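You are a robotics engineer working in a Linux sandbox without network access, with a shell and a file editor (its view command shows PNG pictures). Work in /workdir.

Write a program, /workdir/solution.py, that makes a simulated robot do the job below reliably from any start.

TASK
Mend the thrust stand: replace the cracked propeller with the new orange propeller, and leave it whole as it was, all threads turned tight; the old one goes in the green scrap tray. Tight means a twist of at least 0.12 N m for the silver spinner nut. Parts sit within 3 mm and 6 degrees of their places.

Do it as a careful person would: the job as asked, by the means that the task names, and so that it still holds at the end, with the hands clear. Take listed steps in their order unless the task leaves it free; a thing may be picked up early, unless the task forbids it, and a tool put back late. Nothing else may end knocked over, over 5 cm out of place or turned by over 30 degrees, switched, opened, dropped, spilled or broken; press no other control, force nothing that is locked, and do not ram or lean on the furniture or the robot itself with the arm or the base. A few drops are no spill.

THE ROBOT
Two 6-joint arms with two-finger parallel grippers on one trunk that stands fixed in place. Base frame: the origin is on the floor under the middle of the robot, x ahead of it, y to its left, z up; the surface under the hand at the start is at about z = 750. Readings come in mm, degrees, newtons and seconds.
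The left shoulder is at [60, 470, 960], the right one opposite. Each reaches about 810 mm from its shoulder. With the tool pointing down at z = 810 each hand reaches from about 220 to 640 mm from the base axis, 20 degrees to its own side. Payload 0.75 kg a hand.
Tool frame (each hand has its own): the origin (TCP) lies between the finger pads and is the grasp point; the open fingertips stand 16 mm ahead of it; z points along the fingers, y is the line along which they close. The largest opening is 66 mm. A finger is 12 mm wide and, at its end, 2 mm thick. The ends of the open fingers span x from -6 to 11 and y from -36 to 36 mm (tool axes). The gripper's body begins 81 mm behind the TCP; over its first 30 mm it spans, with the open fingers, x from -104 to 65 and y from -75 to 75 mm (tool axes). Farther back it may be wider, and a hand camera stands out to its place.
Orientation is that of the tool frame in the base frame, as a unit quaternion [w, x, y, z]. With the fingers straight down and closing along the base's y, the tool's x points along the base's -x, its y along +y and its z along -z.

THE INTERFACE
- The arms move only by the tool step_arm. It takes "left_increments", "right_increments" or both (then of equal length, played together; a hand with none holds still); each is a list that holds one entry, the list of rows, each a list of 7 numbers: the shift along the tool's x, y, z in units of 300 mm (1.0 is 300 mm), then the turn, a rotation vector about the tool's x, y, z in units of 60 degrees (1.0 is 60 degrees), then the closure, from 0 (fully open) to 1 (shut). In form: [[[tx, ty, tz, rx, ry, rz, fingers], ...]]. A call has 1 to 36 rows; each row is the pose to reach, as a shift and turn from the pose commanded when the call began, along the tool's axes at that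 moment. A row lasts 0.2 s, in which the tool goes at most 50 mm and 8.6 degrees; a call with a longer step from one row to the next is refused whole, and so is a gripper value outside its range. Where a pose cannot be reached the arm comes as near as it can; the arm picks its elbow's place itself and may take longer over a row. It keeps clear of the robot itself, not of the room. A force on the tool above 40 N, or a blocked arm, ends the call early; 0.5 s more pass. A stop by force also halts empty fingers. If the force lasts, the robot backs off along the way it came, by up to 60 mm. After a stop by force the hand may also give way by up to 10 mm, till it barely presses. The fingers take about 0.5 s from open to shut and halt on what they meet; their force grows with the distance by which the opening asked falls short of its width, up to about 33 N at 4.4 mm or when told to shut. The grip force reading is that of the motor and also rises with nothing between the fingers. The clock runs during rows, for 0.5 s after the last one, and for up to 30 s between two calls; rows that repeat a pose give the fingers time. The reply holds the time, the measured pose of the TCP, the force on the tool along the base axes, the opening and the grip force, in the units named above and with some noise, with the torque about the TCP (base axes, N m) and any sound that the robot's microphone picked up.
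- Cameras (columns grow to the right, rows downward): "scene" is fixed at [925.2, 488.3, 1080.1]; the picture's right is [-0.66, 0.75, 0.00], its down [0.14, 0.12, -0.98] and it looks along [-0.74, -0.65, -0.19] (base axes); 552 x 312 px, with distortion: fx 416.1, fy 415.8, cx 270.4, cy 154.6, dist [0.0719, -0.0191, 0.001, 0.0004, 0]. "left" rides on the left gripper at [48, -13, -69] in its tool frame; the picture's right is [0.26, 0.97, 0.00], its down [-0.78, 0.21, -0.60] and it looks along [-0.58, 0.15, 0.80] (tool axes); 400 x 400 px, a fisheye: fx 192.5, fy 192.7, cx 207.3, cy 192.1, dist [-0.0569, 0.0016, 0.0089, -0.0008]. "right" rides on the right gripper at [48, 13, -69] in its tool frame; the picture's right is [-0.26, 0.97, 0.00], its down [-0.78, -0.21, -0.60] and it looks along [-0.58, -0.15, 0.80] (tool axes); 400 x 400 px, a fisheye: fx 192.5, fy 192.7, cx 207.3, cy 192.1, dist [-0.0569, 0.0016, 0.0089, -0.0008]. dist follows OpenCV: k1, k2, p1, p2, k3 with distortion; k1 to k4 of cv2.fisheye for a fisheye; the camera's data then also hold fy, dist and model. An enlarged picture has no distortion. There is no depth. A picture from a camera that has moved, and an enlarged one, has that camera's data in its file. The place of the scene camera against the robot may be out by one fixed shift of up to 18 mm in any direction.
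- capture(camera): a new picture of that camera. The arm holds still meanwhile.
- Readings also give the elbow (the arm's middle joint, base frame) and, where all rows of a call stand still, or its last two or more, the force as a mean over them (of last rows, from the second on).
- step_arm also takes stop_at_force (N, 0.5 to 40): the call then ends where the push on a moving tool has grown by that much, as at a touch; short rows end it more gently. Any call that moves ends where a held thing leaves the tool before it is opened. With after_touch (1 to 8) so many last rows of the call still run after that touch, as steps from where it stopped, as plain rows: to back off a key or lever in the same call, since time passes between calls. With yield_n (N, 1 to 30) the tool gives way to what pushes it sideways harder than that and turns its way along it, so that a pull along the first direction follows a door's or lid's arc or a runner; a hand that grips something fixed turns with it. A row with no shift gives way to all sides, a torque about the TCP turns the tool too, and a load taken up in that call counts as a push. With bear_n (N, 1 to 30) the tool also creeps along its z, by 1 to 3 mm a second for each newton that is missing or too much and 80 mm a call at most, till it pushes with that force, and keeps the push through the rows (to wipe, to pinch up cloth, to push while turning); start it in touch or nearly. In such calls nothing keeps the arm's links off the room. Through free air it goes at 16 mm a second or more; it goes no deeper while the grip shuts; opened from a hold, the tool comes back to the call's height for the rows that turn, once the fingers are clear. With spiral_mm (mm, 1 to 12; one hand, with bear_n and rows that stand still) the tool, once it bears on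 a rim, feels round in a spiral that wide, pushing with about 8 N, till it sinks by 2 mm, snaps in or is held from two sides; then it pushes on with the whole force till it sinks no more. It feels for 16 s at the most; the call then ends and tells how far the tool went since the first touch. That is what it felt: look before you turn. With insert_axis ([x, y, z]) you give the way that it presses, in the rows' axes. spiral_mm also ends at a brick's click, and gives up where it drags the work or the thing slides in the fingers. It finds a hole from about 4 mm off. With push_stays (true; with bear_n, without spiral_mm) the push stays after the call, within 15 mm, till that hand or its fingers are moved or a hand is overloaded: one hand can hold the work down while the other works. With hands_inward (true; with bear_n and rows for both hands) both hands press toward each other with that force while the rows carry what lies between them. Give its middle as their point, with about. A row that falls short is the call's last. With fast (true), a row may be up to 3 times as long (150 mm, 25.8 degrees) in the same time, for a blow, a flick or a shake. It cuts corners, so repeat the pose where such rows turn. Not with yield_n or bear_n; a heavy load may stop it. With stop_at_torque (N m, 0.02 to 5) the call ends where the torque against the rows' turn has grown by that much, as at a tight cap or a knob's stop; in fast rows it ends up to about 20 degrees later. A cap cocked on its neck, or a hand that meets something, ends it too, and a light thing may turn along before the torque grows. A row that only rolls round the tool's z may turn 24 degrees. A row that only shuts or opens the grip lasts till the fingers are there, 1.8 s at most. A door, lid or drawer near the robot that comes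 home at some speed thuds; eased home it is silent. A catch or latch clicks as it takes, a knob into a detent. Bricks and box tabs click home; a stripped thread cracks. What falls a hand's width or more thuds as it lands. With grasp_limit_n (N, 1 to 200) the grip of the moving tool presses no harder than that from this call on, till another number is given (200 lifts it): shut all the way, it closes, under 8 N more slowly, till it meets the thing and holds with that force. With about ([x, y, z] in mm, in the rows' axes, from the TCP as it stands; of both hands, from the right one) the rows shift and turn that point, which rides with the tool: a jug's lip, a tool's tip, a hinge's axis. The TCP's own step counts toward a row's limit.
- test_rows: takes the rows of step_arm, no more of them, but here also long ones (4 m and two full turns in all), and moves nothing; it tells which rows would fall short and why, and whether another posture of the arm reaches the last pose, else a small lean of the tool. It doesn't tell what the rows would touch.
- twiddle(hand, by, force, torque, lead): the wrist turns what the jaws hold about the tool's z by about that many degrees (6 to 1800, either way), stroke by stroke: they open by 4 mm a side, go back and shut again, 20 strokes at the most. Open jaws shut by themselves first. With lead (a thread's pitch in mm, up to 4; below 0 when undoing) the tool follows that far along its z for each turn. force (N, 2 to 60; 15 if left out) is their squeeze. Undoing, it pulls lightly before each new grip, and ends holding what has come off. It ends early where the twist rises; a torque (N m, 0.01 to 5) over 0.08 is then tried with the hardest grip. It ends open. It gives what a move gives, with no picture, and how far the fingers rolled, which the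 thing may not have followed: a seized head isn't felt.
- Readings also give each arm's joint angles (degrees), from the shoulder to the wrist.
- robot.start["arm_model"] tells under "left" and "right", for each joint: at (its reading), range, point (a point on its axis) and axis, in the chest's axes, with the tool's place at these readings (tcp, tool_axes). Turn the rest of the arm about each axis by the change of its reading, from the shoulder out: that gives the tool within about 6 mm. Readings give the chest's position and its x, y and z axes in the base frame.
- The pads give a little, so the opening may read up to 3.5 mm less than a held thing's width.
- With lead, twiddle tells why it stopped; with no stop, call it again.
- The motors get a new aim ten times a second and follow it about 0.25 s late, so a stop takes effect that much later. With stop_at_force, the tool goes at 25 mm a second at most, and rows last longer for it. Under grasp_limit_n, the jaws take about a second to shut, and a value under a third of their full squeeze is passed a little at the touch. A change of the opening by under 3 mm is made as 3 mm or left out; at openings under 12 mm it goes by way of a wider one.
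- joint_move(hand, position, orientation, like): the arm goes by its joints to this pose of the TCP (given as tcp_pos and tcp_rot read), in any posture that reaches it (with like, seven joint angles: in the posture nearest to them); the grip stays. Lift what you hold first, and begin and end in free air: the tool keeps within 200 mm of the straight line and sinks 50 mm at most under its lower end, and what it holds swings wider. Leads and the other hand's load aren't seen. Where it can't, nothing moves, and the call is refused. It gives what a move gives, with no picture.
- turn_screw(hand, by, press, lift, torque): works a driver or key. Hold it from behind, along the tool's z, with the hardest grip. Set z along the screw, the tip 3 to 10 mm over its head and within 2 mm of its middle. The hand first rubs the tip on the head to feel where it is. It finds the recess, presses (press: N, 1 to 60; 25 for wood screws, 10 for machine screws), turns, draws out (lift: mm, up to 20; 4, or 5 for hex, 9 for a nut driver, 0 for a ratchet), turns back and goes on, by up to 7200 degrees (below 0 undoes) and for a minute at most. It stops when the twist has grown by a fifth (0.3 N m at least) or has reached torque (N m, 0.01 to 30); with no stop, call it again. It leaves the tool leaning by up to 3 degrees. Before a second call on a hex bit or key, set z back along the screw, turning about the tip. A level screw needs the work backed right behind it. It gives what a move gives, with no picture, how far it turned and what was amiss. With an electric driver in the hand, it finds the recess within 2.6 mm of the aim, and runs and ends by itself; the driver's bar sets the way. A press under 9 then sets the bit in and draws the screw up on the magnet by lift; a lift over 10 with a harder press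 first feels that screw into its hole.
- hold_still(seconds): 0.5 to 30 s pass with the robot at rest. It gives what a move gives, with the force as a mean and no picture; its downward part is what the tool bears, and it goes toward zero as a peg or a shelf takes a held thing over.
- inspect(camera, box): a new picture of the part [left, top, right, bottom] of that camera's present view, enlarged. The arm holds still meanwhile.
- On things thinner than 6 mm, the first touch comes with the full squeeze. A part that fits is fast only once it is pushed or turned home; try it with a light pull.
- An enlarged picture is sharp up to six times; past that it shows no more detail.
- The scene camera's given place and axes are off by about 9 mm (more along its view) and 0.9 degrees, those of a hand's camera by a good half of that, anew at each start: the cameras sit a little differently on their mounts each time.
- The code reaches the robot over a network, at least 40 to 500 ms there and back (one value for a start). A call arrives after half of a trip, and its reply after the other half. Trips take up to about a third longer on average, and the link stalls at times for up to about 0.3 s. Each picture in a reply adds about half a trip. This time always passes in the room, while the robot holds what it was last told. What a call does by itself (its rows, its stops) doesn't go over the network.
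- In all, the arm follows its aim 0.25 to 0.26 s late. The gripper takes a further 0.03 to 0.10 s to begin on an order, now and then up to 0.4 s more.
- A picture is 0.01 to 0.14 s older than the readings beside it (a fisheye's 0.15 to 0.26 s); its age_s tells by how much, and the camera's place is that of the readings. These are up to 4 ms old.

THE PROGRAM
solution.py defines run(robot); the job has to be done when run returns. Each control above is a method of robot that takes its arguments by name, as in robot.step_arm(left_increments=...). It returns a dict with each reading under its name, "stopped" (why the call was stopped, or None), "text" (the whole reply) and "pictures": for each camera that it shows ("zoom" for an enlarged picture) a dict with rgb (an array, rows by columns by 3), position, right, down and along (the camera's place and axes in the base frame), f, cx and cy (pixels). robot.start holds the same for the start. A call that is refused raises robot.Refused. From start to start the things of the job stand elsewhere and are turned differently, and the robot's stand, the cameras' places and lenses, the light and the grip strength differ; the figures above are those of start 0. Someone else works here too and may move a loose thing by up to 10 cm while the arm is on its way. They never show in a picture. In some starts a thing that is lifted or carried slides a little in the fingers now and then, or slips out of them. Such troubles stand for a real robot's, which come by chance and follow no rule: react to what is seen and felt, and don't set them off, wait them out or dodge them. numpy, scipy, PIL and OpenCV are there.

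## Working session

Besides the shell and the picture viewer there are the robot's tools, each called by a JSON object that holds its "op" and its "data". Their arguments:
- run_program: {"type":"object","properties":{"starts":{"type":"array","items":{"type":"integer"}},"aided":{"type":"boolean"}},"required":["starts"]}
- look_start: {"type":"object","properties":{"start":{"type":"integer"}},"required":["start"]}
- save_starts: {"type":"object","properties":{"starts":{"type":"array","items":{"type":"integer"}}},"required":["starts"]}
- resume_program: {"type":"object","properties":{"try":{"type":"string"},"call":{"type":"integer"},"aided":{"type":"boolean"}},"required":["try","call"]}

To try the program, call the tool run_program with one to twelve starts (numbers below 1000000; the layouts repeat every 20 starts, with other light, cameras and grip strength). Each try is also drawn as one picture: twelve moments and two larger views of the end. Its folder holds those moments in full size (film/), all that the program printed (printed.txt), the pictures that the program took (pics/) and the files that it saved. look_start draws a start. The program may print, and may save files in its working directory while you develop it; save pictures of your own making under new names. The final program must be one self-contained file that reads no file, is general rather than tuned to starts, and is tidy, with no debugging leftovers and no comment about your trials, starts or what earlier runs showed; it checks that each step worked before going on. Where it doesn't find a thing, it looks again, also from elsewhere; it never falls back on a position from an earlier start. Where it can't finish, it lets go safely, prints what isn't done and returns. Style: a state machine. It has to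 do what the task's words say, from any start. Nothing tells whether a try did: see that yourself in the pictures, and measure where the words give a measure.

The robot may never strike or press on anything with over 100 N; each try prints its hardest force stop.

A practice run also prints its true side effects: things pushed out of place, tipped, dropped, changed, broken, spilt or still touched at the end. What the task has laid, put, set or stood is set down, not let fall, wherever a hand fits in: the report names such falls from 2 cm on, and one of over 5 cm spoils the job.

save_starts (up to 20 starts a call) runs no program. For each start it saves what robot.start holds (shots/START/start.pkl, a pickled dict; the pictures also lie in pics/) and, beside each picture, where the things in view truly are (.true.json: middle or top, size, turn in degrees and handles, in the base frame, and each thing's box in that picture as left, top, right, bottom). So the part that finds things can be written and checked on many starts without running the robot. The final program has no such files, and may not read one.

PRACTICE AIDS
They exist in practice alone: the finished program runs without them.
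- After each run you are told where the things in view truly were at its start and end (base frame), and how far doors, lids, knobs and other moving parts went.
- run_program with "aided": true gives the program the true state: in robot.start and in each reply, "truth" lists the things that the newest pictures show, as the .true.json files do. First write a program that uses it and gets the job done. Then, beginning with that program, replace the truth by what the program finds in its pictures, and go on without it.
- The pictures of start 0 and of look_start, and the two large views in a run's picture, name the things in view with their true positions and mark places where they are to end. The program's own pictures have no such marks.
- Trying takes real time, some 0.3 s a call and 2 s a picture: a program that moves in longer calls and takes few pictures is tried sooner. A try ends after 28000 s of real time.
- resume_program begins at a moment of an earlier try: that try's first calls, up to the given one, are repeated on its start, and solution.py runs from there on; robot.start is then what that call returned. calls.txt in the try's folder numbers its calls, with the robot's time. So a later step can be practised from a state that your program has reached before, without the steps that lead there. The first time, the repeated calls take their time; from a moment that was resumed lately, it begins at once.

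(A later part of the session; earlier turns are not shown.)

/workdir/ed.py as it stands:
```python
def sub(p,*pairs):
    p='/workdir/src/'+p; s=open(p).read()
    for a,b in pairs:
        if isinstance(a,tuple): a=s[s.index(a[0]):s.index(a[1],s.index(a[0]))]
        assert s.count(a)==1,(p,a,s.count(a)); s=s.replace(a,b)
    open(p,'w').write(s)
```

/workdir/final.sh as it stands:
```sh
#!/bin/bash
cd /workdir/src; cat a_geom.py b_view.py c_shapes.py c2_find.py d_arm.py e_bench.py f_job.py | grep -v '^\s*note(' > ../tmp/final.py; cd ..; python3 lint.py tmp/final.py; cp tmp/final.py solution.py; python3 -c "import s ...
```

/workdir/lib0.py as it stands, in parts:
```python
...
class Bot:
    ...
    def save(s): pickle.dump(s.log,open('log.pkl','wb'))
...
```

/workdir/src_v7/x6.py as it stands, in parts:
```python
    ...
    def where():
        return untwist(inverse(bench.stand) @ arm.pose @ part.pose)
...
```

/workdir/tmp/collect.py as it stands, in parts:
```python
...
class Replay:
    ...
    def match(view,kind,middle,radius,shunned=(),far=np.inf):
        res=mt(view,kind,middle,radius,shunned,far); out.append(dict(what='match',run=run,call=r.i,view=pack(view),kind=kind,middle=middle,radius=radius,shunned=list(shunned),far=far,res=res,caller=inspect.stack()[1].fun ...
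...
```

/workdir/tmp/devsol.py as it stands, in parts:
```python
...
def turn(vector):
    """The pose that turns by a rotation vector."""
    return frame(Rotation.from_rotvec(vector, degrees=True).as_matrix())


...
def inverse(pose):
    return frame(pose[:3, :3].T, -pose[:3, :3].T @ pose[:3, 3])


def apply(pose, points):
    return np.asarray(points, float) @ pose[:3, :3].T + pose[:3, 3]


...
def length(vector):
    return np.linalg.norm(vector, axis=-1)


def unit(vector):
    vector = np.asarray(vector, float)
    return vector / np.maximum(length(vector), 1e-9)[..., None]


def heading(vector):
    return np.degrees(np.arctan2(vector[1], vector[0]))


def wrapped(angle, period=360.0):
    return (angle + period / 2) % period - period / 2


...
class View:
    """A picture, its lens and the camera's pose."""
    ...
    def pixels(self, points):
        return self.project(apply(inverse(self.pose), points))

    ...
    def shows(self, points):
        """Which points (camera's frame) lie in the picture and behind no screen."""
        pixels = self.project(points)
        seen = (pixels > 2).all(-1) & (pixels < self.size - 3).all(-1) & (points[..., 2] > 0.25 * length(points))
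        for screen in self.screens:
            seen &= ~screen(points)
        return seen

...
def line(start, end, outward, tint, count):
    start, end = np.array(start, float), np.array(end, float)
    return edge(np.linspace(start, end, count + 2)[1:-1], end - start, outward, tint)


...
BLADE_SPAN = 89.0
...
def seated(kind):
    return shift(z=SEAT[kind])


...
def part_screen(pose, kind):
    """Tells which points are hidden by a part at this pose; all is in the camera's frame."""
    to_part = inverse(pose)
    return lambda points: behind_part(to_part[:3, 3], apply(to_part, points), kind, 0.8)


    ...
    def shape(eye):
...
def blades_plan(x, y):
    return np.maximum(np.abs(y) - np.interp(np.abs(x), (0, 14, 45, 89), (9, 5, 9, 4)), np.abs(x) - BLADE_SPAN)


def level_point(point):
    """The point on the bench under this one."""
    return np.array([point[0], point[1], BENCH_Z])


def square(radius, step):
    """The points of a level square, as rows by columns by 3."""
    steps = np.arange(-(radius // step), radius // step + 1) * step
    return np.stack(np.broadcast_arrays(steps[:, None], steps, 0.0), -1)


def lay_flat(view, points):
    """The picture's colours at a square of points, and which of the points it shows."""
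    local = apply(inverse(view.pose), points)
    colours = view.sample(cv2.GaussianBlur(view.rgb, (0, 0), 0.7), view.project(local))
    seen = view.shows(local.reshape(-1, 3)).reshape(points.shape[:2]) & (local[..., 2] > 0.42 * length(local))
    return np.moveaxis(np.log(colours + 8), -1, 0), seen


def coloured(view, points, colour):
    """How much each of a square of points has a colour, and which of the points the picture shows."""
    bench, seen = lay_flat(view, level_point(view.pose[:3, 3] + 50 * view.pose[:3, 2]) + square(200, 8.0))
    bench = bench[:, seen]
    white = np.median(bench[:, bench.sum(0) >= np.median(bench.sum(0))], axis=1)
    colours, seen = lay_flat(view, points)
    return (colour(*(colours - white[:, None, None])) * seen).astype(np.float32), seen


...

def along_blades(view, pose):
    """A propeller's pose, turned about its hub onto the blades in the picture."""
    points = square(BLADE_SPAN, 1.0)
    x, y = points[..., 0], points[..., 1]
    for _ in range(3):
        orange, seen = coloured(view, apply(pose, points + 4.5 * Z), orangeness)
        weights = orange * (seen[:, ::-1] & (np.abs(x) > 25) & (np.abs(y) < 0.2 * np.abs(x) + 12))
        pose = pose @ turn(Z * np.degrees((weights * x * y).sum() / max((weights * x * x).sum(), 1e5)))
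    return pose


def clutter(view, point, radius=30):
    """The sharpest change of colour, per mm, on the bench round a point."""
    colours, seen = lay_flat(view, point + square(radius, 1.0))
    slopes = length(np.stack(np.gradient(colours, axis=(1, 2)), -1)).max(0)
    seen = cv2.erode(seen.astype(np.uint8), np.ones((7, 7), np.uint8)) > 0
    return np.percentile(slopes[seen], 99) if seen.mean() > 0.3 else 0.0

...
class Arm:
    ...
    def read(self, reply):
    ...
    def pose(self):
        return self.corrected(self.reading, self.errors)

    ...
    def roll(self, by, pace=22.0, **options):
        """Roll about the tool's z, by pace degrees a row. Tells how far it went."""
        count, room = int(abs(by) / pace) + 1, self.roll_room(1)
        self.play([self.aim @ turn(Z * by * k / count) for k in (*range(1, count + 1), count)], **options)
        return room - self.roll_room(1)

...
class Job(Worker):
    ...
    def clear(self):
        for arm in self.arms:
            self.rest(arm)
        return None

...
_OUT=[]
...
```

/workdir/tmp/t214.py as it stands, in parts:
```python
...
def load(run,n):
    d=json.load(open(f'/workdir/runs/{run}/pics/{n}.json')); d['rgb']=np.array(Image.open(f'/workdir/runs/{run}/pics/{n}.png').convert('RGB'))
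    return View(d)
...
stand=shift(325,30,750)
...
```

```bash
cd /workdir && sleep 60; tail -2 tmp/cA.txt tmp/cB.txt; cat > tmp/abl.py <<'EOF'
import sys, pickle, glob, numpy as np, cv2, copy
sys.path.insert(0,'/workdir/tmp')
import devsol as S
from devsol import *
np.set_printoptions(precision=2,suppress=True,linewidth=220)
def _screen(c):
    if 'hulls' in c:
        def screen(points):
            flat = points[:, :2] / np.maximum(points[:, 2:], 1e-3); hidden = np.zeros(len(points), bool)
            for hull in c['hulls']:
                inward = unit(np.roll(hull, -1, 0) - hull)[:, ::-1] * (-1, 1)
                hidden |= (((flat[:, None] - hull) * inward).sum(-1) > -0.008).all(1)
            return hidden
        return screen
    return part_screen(inverse(c['to_part']),c['kind'])
def unpack(d,level=None):
    v=View.__new__(View); v.rgb=d['rgb'].astype(np.float32); v.size=np.array(v.rgb.shape[1::-1])
    for k in ('focal','centre','lens','dist','pose'): setattr(v,k,d[k])
    v.screens=[_screen(c) for c in d['screens']]; v.blurred={}
    if level:
        bench, seen = lay_flat(v, level_point(v.pose[:3, 3] + 50 * v.pose[:3, 2]) + square(200, 8.0))[:2]
        bench = bench[:, seen]; white = np.exp(np.median(bench[:, bench.sum(0) >= np.median(bench.sum(0))], axis=1))-8
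        v.rgb=np.minimum(v.rgb*level/white[0],254.5).round().astype(np.float32)
    return v
def records(what):
    out=[]
    for f in sorted(glob.glob('/workdir/tmp/ab_*.pkl')):
        out+=[o for o in pickle.load(open(f,'rb')) if o['what']==what]
    return out
def true_prop(o):
    c=[(length(t[0]-o['pose'][:3,3]),n,t) for n,t in o['truth'].items() if n in('new orange propeller','cracked propeller')]
    if not c: return None
    d,n,t=min(c,key=lambda x:x[0])
    return (n,t) if d<30 and t[3]>=o['call']-1 else None
EOF
cat > tmp/ev1.py <<'EOF'
from abl import *
R=[o for o in records('along') if true_prop(o)]
print(len(R))
from collections import defaultdict
E=defaultdict(list)
for o in R:
    n,t=true_prop(o); E[(o['caller'],n[:3])].append(wrapped(heading(o['res'][:3,0])-t[1],180))
for k,e in E.items():
    e=np.array(e); print(k,len(e),'rms %.2f'%np.sqrt((e**2).mean()),np.sort(np.abs(e))[-6:])
EOF
cd tmp && python3 ev1.py
```

```text
494
('survey', 'cra') 24 rms 3.36 [4.36 4.38 5.21 5.54 6.16 6.32]
('identify', 'new') 66 rms 1.68 [3.12 3.26 3.63 3.73 3.73 4.52]
('see_held', 'cra') 62 rms 1.98 [3.57 3.59 3.78 3.95 4.02 4.14]
('see_part', 'cra') 33 rms 1.87 [2.8  3.24 3.53 3.6  3.66 3.69]
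('identify', 'cra') 58 rms 1.87 [3.63 3.67 3.73 3.99 4.03 4.05]
('see_part', 'new') 90 rms 1.81 [3.2  3.21 3.29 3.83 4.31 5.62]
('see_held', 'new') 119 rms 1.71 [3.21 3.28 3.75 4.17 4.18 4.35]
('inspect', 'new') 23 rms 1.69 [1.8  2.27 2.54 3.04 3.43 3.87]
('see_blades', 'cra') 8 rms 4.34 [2.39 3.59 4.12 5.49 6.3  6.3 ]
('see_blades', 'new') 11 rms 2.06 [1.63 1.86 1.97 3.12 3.34 3.44]tail: option used in invalid context -- 2
```

```bash
cd /workdir/tmp && cat > ev2.py <<'EOF'
from abl import *
import sys
from collections import defaultdict
def coloured2(view, points, colour):
    bench, seen = lay_flat(view, level_point(view.pose[:3, 3] + 50 * view.pose[:3, 2]) + square(200, 8.0))
    bench = bench[:, seen]
    white = np.median(bench[:, bench.sum(0) >= np.median(bench.sum(0))], axis=1)
    colours, seen = lay_flat(view, points)
    red, green, blue = colours - white[:, None, None]
    red = np.where(colours[0] > np.log(256), np.maximum(red, 2 * green - blue), red)
    return (colour(red, green, blue) * seen).astype(np.float32), seen
def old(view,pose): return along_blades(view,pose)
def shifted(view,pose,margins=(16,8,4,4,4),top=89):
    points = square(BLADE_SPAN, 1.0)
    x, y = points[..., 0], points[..., 1]
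    points=points[:,89-32:89+33]; x, y = points[..., 0], points[..., 1]
    for m in margins:
        orange, seen = coloured2(view, apply(pose, points + 4.5 * Z), orangeness)
        weights = orange * (seen[:, ::-1] & (np.abs(x) > 25) &(np.abs(x)<top) & (blades_plan(x,y) < m))
        pose = pose @ turn(Z * np.degrees((weights * x * y).sum() / max((weights * x * x).sum(), 1e5)))
    return pose
def templ(view,pose,top=80,band=5):
    yaws=np.arange(-16,16.1,1.0)
    x,y=np.meshgrid(np.r_[-top:-24:2,26:top+1:2],np.arange(-15,16.),indexing='ij')
    pts=np.stack([x,y,0*x+4.5],-1)
    orange,seen=coloured2(view,np.vstack([apply(pose@turn(Z*a),pts) for a in yaws]),orangeness)
    orange,seen=orange.reshape(len(yaws),*x.shape),seen.reshape(len(yaws),*x.shape)
    seen=seen&seen[...,::-1]
    out=blades_plan(x,y)
    inner,outer=seen*(out<0),seen*((out>=0)&(out<band))
    sc=(orange*inner).sum((1,2))/(inner.sum((1,2))+20)-(orange*outer).sum((1,2))/(outer.sum((1,2))+20)
    w=np.maximum(sc-0.6*sc.max(),0)+1e-9
    return pose@turn(Z*(w@yaws/w.sum()))
def both(view,pose): return shifted(view,templ(view,pose),(3,3),76)
M={'old':old,'shift':shifted,'shift72':lambda v,p:shifted(v,p,top=72),'templ':templ,'both':both}
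if __name__=='__main__':
    R=[o for o in records('along') if true_prop(o)]
    level=int(sys.argv[1]) or None; rng=np.random.default_rng(0)
    E={m:[] for m in M}
    for o in R:
        v=unpack(o['view'],level); n,t=true_prop(o)
        p=o['res']@turn(Z*rng.uniform(-8,8))
        for m,f in M.items(): E[m].append(wrapped(heading(f(v,p)[:3,0])-t[1],180))
    E={m:np.array(e) for m,e in E.items()}
    runs=np.array([o['run'] for o in R]); early=np.array([o['caller']=='survey' or (o['caller']=='see_blades' and true_prop(o)[0][0]=='c') for o in R])
    pickle.dump((E,runs,early),open(f'ev2_{level}.pkl','wb'))
    for m,e in E.items():
        e=e.copy()
        for r in set(runs): e[runs==r]-=np.median(e[(runs==r)&~early]) if ((runs==r)&~early).any() else 0
        e=e[~early]
        print(level,m,len(e),'rms %.2f'%np.sqrt((e**2).mean()),np.sort(np.abs(e))[-8:])
EOF
(OMP_NUM_THREADS=1 python3 ev2.py 0 > e0.txt 2>&1 &); OMP_NUM_THREADS=1 timeout 560 python3 ev2.py 270; cat e0.txt
```

```text
270 old 462 rms 1.13 [3.09 3.18 3.51 3.77 3.8  3.84 4.17 8.3 ]
270 shift 462 rms 0.57 [1.41 1.47 1.57 1.63 1.65 1.66 1.68 1.76]
270 shift72 462 rms 0.64 [1.71 1.76 1.79 1.79 1.82 1.99 2.15 2.32]
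270 templ 462 rms 0.67 [1.81 1.85 1.88 1.93 1.96 2.45 2.64 2.91]
270 both 462 rms 0.62 [1.63 1.63 1.68 1.73 1.86 1.88 1.93 2.36]
```

```bash
cd /workdir/tmp && sleep 5; cat e0.txt; cat > ev3.py <<'EOF'
from ev2 import *
import json,os
from PIL import Image
def load(run,n):
    d=json.load(open(f'{run}/pics/{n}.json')); d['rgb']=np.array(Image.open(f'{run}/pics/{n}.png').convert('RGB'))
    return View(d)
# views of the old propeller on the stand, from the replays
R=[o for o in records('along') if o['caller']=='survey' or (o['caller']=='see_blades' and o['call']<90)]
for level in (None,270):
    E={m:[] for m in M}
    for o in R:
        v=unpack(o['view'],level)
        for d in (-7,7):
            p=o['res']@turn(Z*d)
            for m,f in M.items(): E[m].append(heading(f(v,p)[:3,0]))
    ref=np.array(E['templ']).reshape(-1,2).mean(1).repeat(2)
    for m in M: 
        e=wrapped(np.array(E[m])-ref,180); print(level,m,len(e),'rms %.2f'%np.sqrt((e**2).mean()),np.sort(np.abs(e))[-8:])
exec(open('t214.py').read().split('for y0')[0].split('import devsol')[1])
for m,f in M.items():
    print(m,[round(float(heading(f(w,stand@seated('propeller')@turn(Z*y0))[:3,0])),1) for y0 in (78,82,86,90,94,98,102)])
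EOF
python3 ev3.py
```

```text
None old 462 rms 0.75 [2.11 2.12 2.16 2.2  2.69 2.81 3.35 3.38]
None shift 462 rms 0.54 [1.43 1.45 1.47 1.53 1.57 1.58 1.61 1.62]
None shift72 462 rms 0.63 [1.71 1.76 1.77 1.8  1.8  1.87 2.03 2.24]
None templ 462 rms 0.63 [1.8  1.82 1.84 2.   2.11 2.16 2.37 2.46]
None both 462 rms 0.60 [1.59 1.62 1.63 1.71 1.77 1.81 1.82 1.82]
None old 70 rms 1.09 [1.64 1.66 2.17 2.79 2.98 3.24 3.55 4.44]
None shift 70 rms 0.19 [0.2  0.2  0.28 0.28 0.33 0.33 0.75 0.85]
None shift72 70 rms 0.23 [0.27 0.27 0.33 0.33 0.43 0.43 1.02 1.03]
None templ 70 rms 0.00 [0. 0. 0. 0. 0. 0. 0. 0.]
None both 70 rms 0.14 [0.17 0.17 0.28 0.28 0.3  0.3  0.55 0.55]
270 old 70 rms 1.24 [2.6  2.62 2.64 2.71 2.77 2.98 3.06 4.51]
270 shift 70 rms 0.19 [0.29 0.29 0.3  0.34 0.43 0.44 0.55 0.8 ]
270 shift72 70 rms 0.23 [0.38 0.4  0.47 0.48 0.51 0.51 0.81 0.89]
270 templ 70 rms 0.00 [0. 0. 0. 0. 0. 0. 0. 0.]
270 both 70 rms 0.13 [0.2  0.2  0.21 0.21 0.27 0.27 0.39 0.39]
0.9915254237288136 117 [330.99  24.39 742.51   0.17  -2.19  -1.23]
old [81.1, 81.7, 82.5, 83.5, 84.1, 84.3, 84.2]
shift [89.0, 89.0, 89.0, 89.0, 89.0, 89.0, 89.0]
shift72 [88.9, 88.9, 88.9, 88.9, 88.9, 88.9, 88.9]
templ [89.3, 89.3, 89.3, 89.3, 89.3, 89.3, 89.3]
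both [89.0, 89.0, 89.0, 89.0, 89.0, 89.0, 89.0]
```

```bash
cd /workdir/tmp && cat > ev4.py <<'EOF'
from ev2 import *
import sys
R=[o for o in records('match') if o['res'] is not None and o['run'][:3] in('030','032')]
NAMES={'stand':['thrust stand'],'tray':['green scrap tray'],'propeller':['new orange propeller','cracked propeller']}
def good(o,res):
    return res is not None and any(length(o['truth'][n][0][:2]-res[:2,3])<35 for n in NAMES[o['kind']] if n in o['truth'])
R=[o for o in R if o['kind'] in NAMES and good(o,o['res']) and (o['kind']=='propeller' or o['call']%3==0)]
c1=S.coloured
for level in map(int,sys.argv[1:]):
    for name,c in (('old',c1),('declip',coloured2)):
        S.coloured=c; D=defaultdict(list)
        for o in R:
            if name=='declip' and o['kind']!='propeller': continue
            S._OUT.clear(); res=match(unpack(o['view'],level or None),o['kind'],o['middle'],o['radius'],o['shunned'],o['far'])
            D[o['kind']].append((good(o,res),float(S._OUT[-1].split()[-1])))
        for k,d in D.items():
            d=np.array(d); print(level,name,k,len(d),'found',int(d[:,0].sum()),'score pct',np.percentile(d[:,1],[0,10,50]),flush=True)
EOF
(OMP_NUM_THREADS=1 python3 ev4.py 0 255 > e0.txt 2>&1 &); OMP_NUM_THREADS=1 timeout 570 python3 ev4.py 275 300; cat e0.txt
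```

```text
275 old propeller 90 found 71 score pct [0.25 0.4  0.56]
275 old stand 47 found 47 score pct [0.37 0.41 0.5 ]
275 old tray 45 found 45 score pct [0.42 0.49 0.62]
275 declip propeller 90 found 82 score pct [0.28 0.48 0.62]
300 old propeller 90 found 64 score pct [0.25 0.3  0.51]
300 old stand 47 found 43 score pct [0.15 0.16 0.26]
300 old tray 45 found 44 score pct [0.39 0.48 0.62]
300 declip propeller 90 found 80 score pct [0.31 0.5  0.61]
0 old propeller 90 found 90 score pct [0.28 0.46 0.65]
0 old stand 47 found 47 score pct [0.49 0.54 0.59]
0 old tray 45 found 45 score pct [0.42 0.51 0.64]
0 declip propeller 90 found 90 score pct [0.28 0.46 0.66]
255 old propeller 90 found 76 score pct [0.25 0.38 0.57]
255 old stand 47 found 47 score pct [0.49 0.54 0.6 ]
255 old tray 45 found 45 score pct [0.43 0.51 0.65]
```

```bash
cd /workdir/tmp && cat e0.txt | tail -1; cat > ev5.py <<'EOF'
from ev2 import *
import sys
from PIL import Image
R=[o for o in records('match') if o['res'] is not None and o['run'][:3] in('030','032') and o['kind']=='propeller']
def good(o,res):
    return res is not None and any(length(o['truth'][n][0][:2]-res[:2,3])<35 for n in ['new orange propeller','cracked propeller'] if n in o['truth'])
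R=[o for o in R if good(o,o['res'])]
S.coloured=coloured2; ims=[]
for o in R:
    v=unpack(o['view'],265); sh=list(o['shunned']); seq=[]
    for k in range(6):
        S._OUT.clear(); res=match(v,o['kind'],o['middle'],o['radius'],sh,o['far'])
        if res is None: break
        seq.append((res,float(S._OUT[-1].split()[-1])))
        if good(o,res): break
        sh.append((res[:3,3],45))
    if len(seq)!=1 or res is None:
        print(o['run'],o['call'],o['radius'],[(r[:2,3].round(),s) for r,s in seq],res is not None and good(o,res))
        im=v.rgb.astype(np.uint8).copy()
        for r,s in seq:
            a,b=v.pixels(apply(r,[-89*X,89*X])).astype(int); cv2.line(im,tuple(map(int,a)),tuple(map(int,b)),(0,0,255),1)
        ims.append(im)
ims=ims[:8]; ims+=[ims[0]*0]*(8-len(ims))
Image.fromarray(np.vstack([np.hstack(ims[:4]),np.hstack(ims[4:])])).save('w.png')
EOF
python3 ev5.py
```

```text
255 declip propeller 90 found 87 score pct [0.29 0.45 0.64]
030_start34 40 400 [(array([323., 129.]), 0.41), (array([368., 132.]), 0.39), (array([311., 174.]), 0.32)] True
030_start52 36 400 [(array([259., 171.]), 0.38), (array([262.,  54.]), 0.37), (array([259., 105.]), 0.36), (array([376., 105.]), 0.35)] True
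032_start100 34 400 [(array([ 258., -215.]), 0.42), (array([ 255., -260.]), 0.41), (array([ 258., -167.]), 0.38), (array([387., 178.]), 0.38)] True
032_start101 43 400 [(array([380., 170.]), 0.28), (array([293., 209.]), 0.28)] True
032_start104 50 400 [(array([261., -74.]), 0.44), (array([264., -20.]), 0.43), (array([330., 196.]), 0.41)] True
032_start106 7 300 [(array([658., -75.]), 0.59), (array([334.,  90.]), 0.57)] True
032_start110 7 300 [(array([355., 174.]), 0.43), (array([409., 198.]), 0.43)] True
032_start110 9 54.5 [(array([373., 213.]), 0.59), (array([418., 231.]), 0.55)] True
```

View /workdir/tmp/w.png

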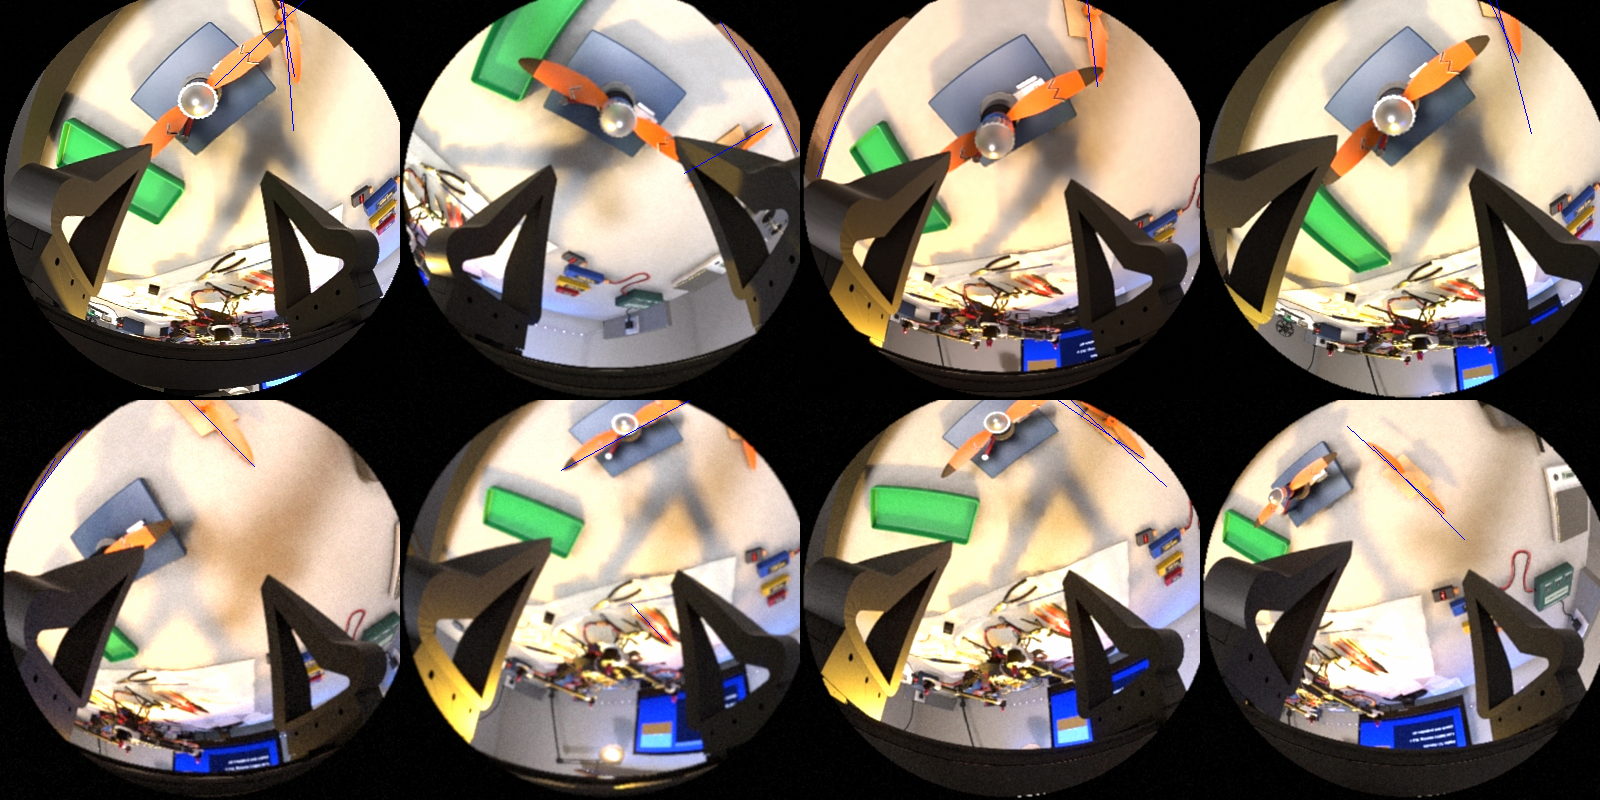

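```bash
cd /workdir && python3 - <<'EOF'
from ed import sub
sub('c2_find.py',
('''    """How much each of a square of points has a colour, and which of the points the picture shows."""
''','''    """How much each of a square of points has a colour, and which of the points the picture shows.

    Where a bright picture has run out of red, red is taken to lie as far above green as green lies above blue.
    """
'''),
('''    return (colour(*(colours - white[:, None, None])) * seen).astype(np.float32), seen
''','''    red, green, blue = colours - white[:, None, None]
    red = np.where(colours[0] > np.log(256), np.maximum(red, 2 * green - blue), red)
    return (colour(red, green, blue) * seen).astype(np.float32), seen
'''),
(('def along_blades','def clutter'),'''def along_blades(view, pose):
    """A propeller's pose, turned about its hub onto the blades in the picture.

    The margin round the blades shrinks, so that the other propeller is left out if it shows behind them.
    """
    points = square(BLADE_SPAN, 1.0)
    points = points[:, np.abs(points[0, :, 1]) < 33]
    x, y = points[..., 0], points[..., 1]
    for margin in (16, 8, 4, 4, 4):
        orange, seen = coloured(view, apply(pose, points + 4.5 * Z), orangeness)
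        weights = orange * (seen[:, ::-1] & (np.abs(x) > 25) & (blades_plan(x, y) < margin))
        pose = pose @ turn(Z * np.degrees((weights * x * y).sum() / max((weights * x * x).sum(), 1e5)))
    return pose


'''))
EOF
./build.sh && cp solution.py tmp/devsol.py && python3 tmp/t214.py | sed -n 1,6p && ./final.sh && md5sum solution.py
```

```text
0.9915254237288136 117 [ 3.30986216e+02  2.43916464e+01  7.42506241e+02  1.65251951e-01
 -2.19434828e+00 -1.23390263e+00]
80 [np.float64(89.0), np.float64(89.7)]
85 [np.float64(89.0), np.float64(89.7)]
90 [np.float64(89.0), np.float64(89.7)]
95 [np.float64(89.0), np.float64(89.7)]
unused local blueness green
unused local roughness red
unused local roughness blue
undefined set()
1985 solution.py
5f59860a7a51263ac5b6c13b9bd6f814  solution.py
```

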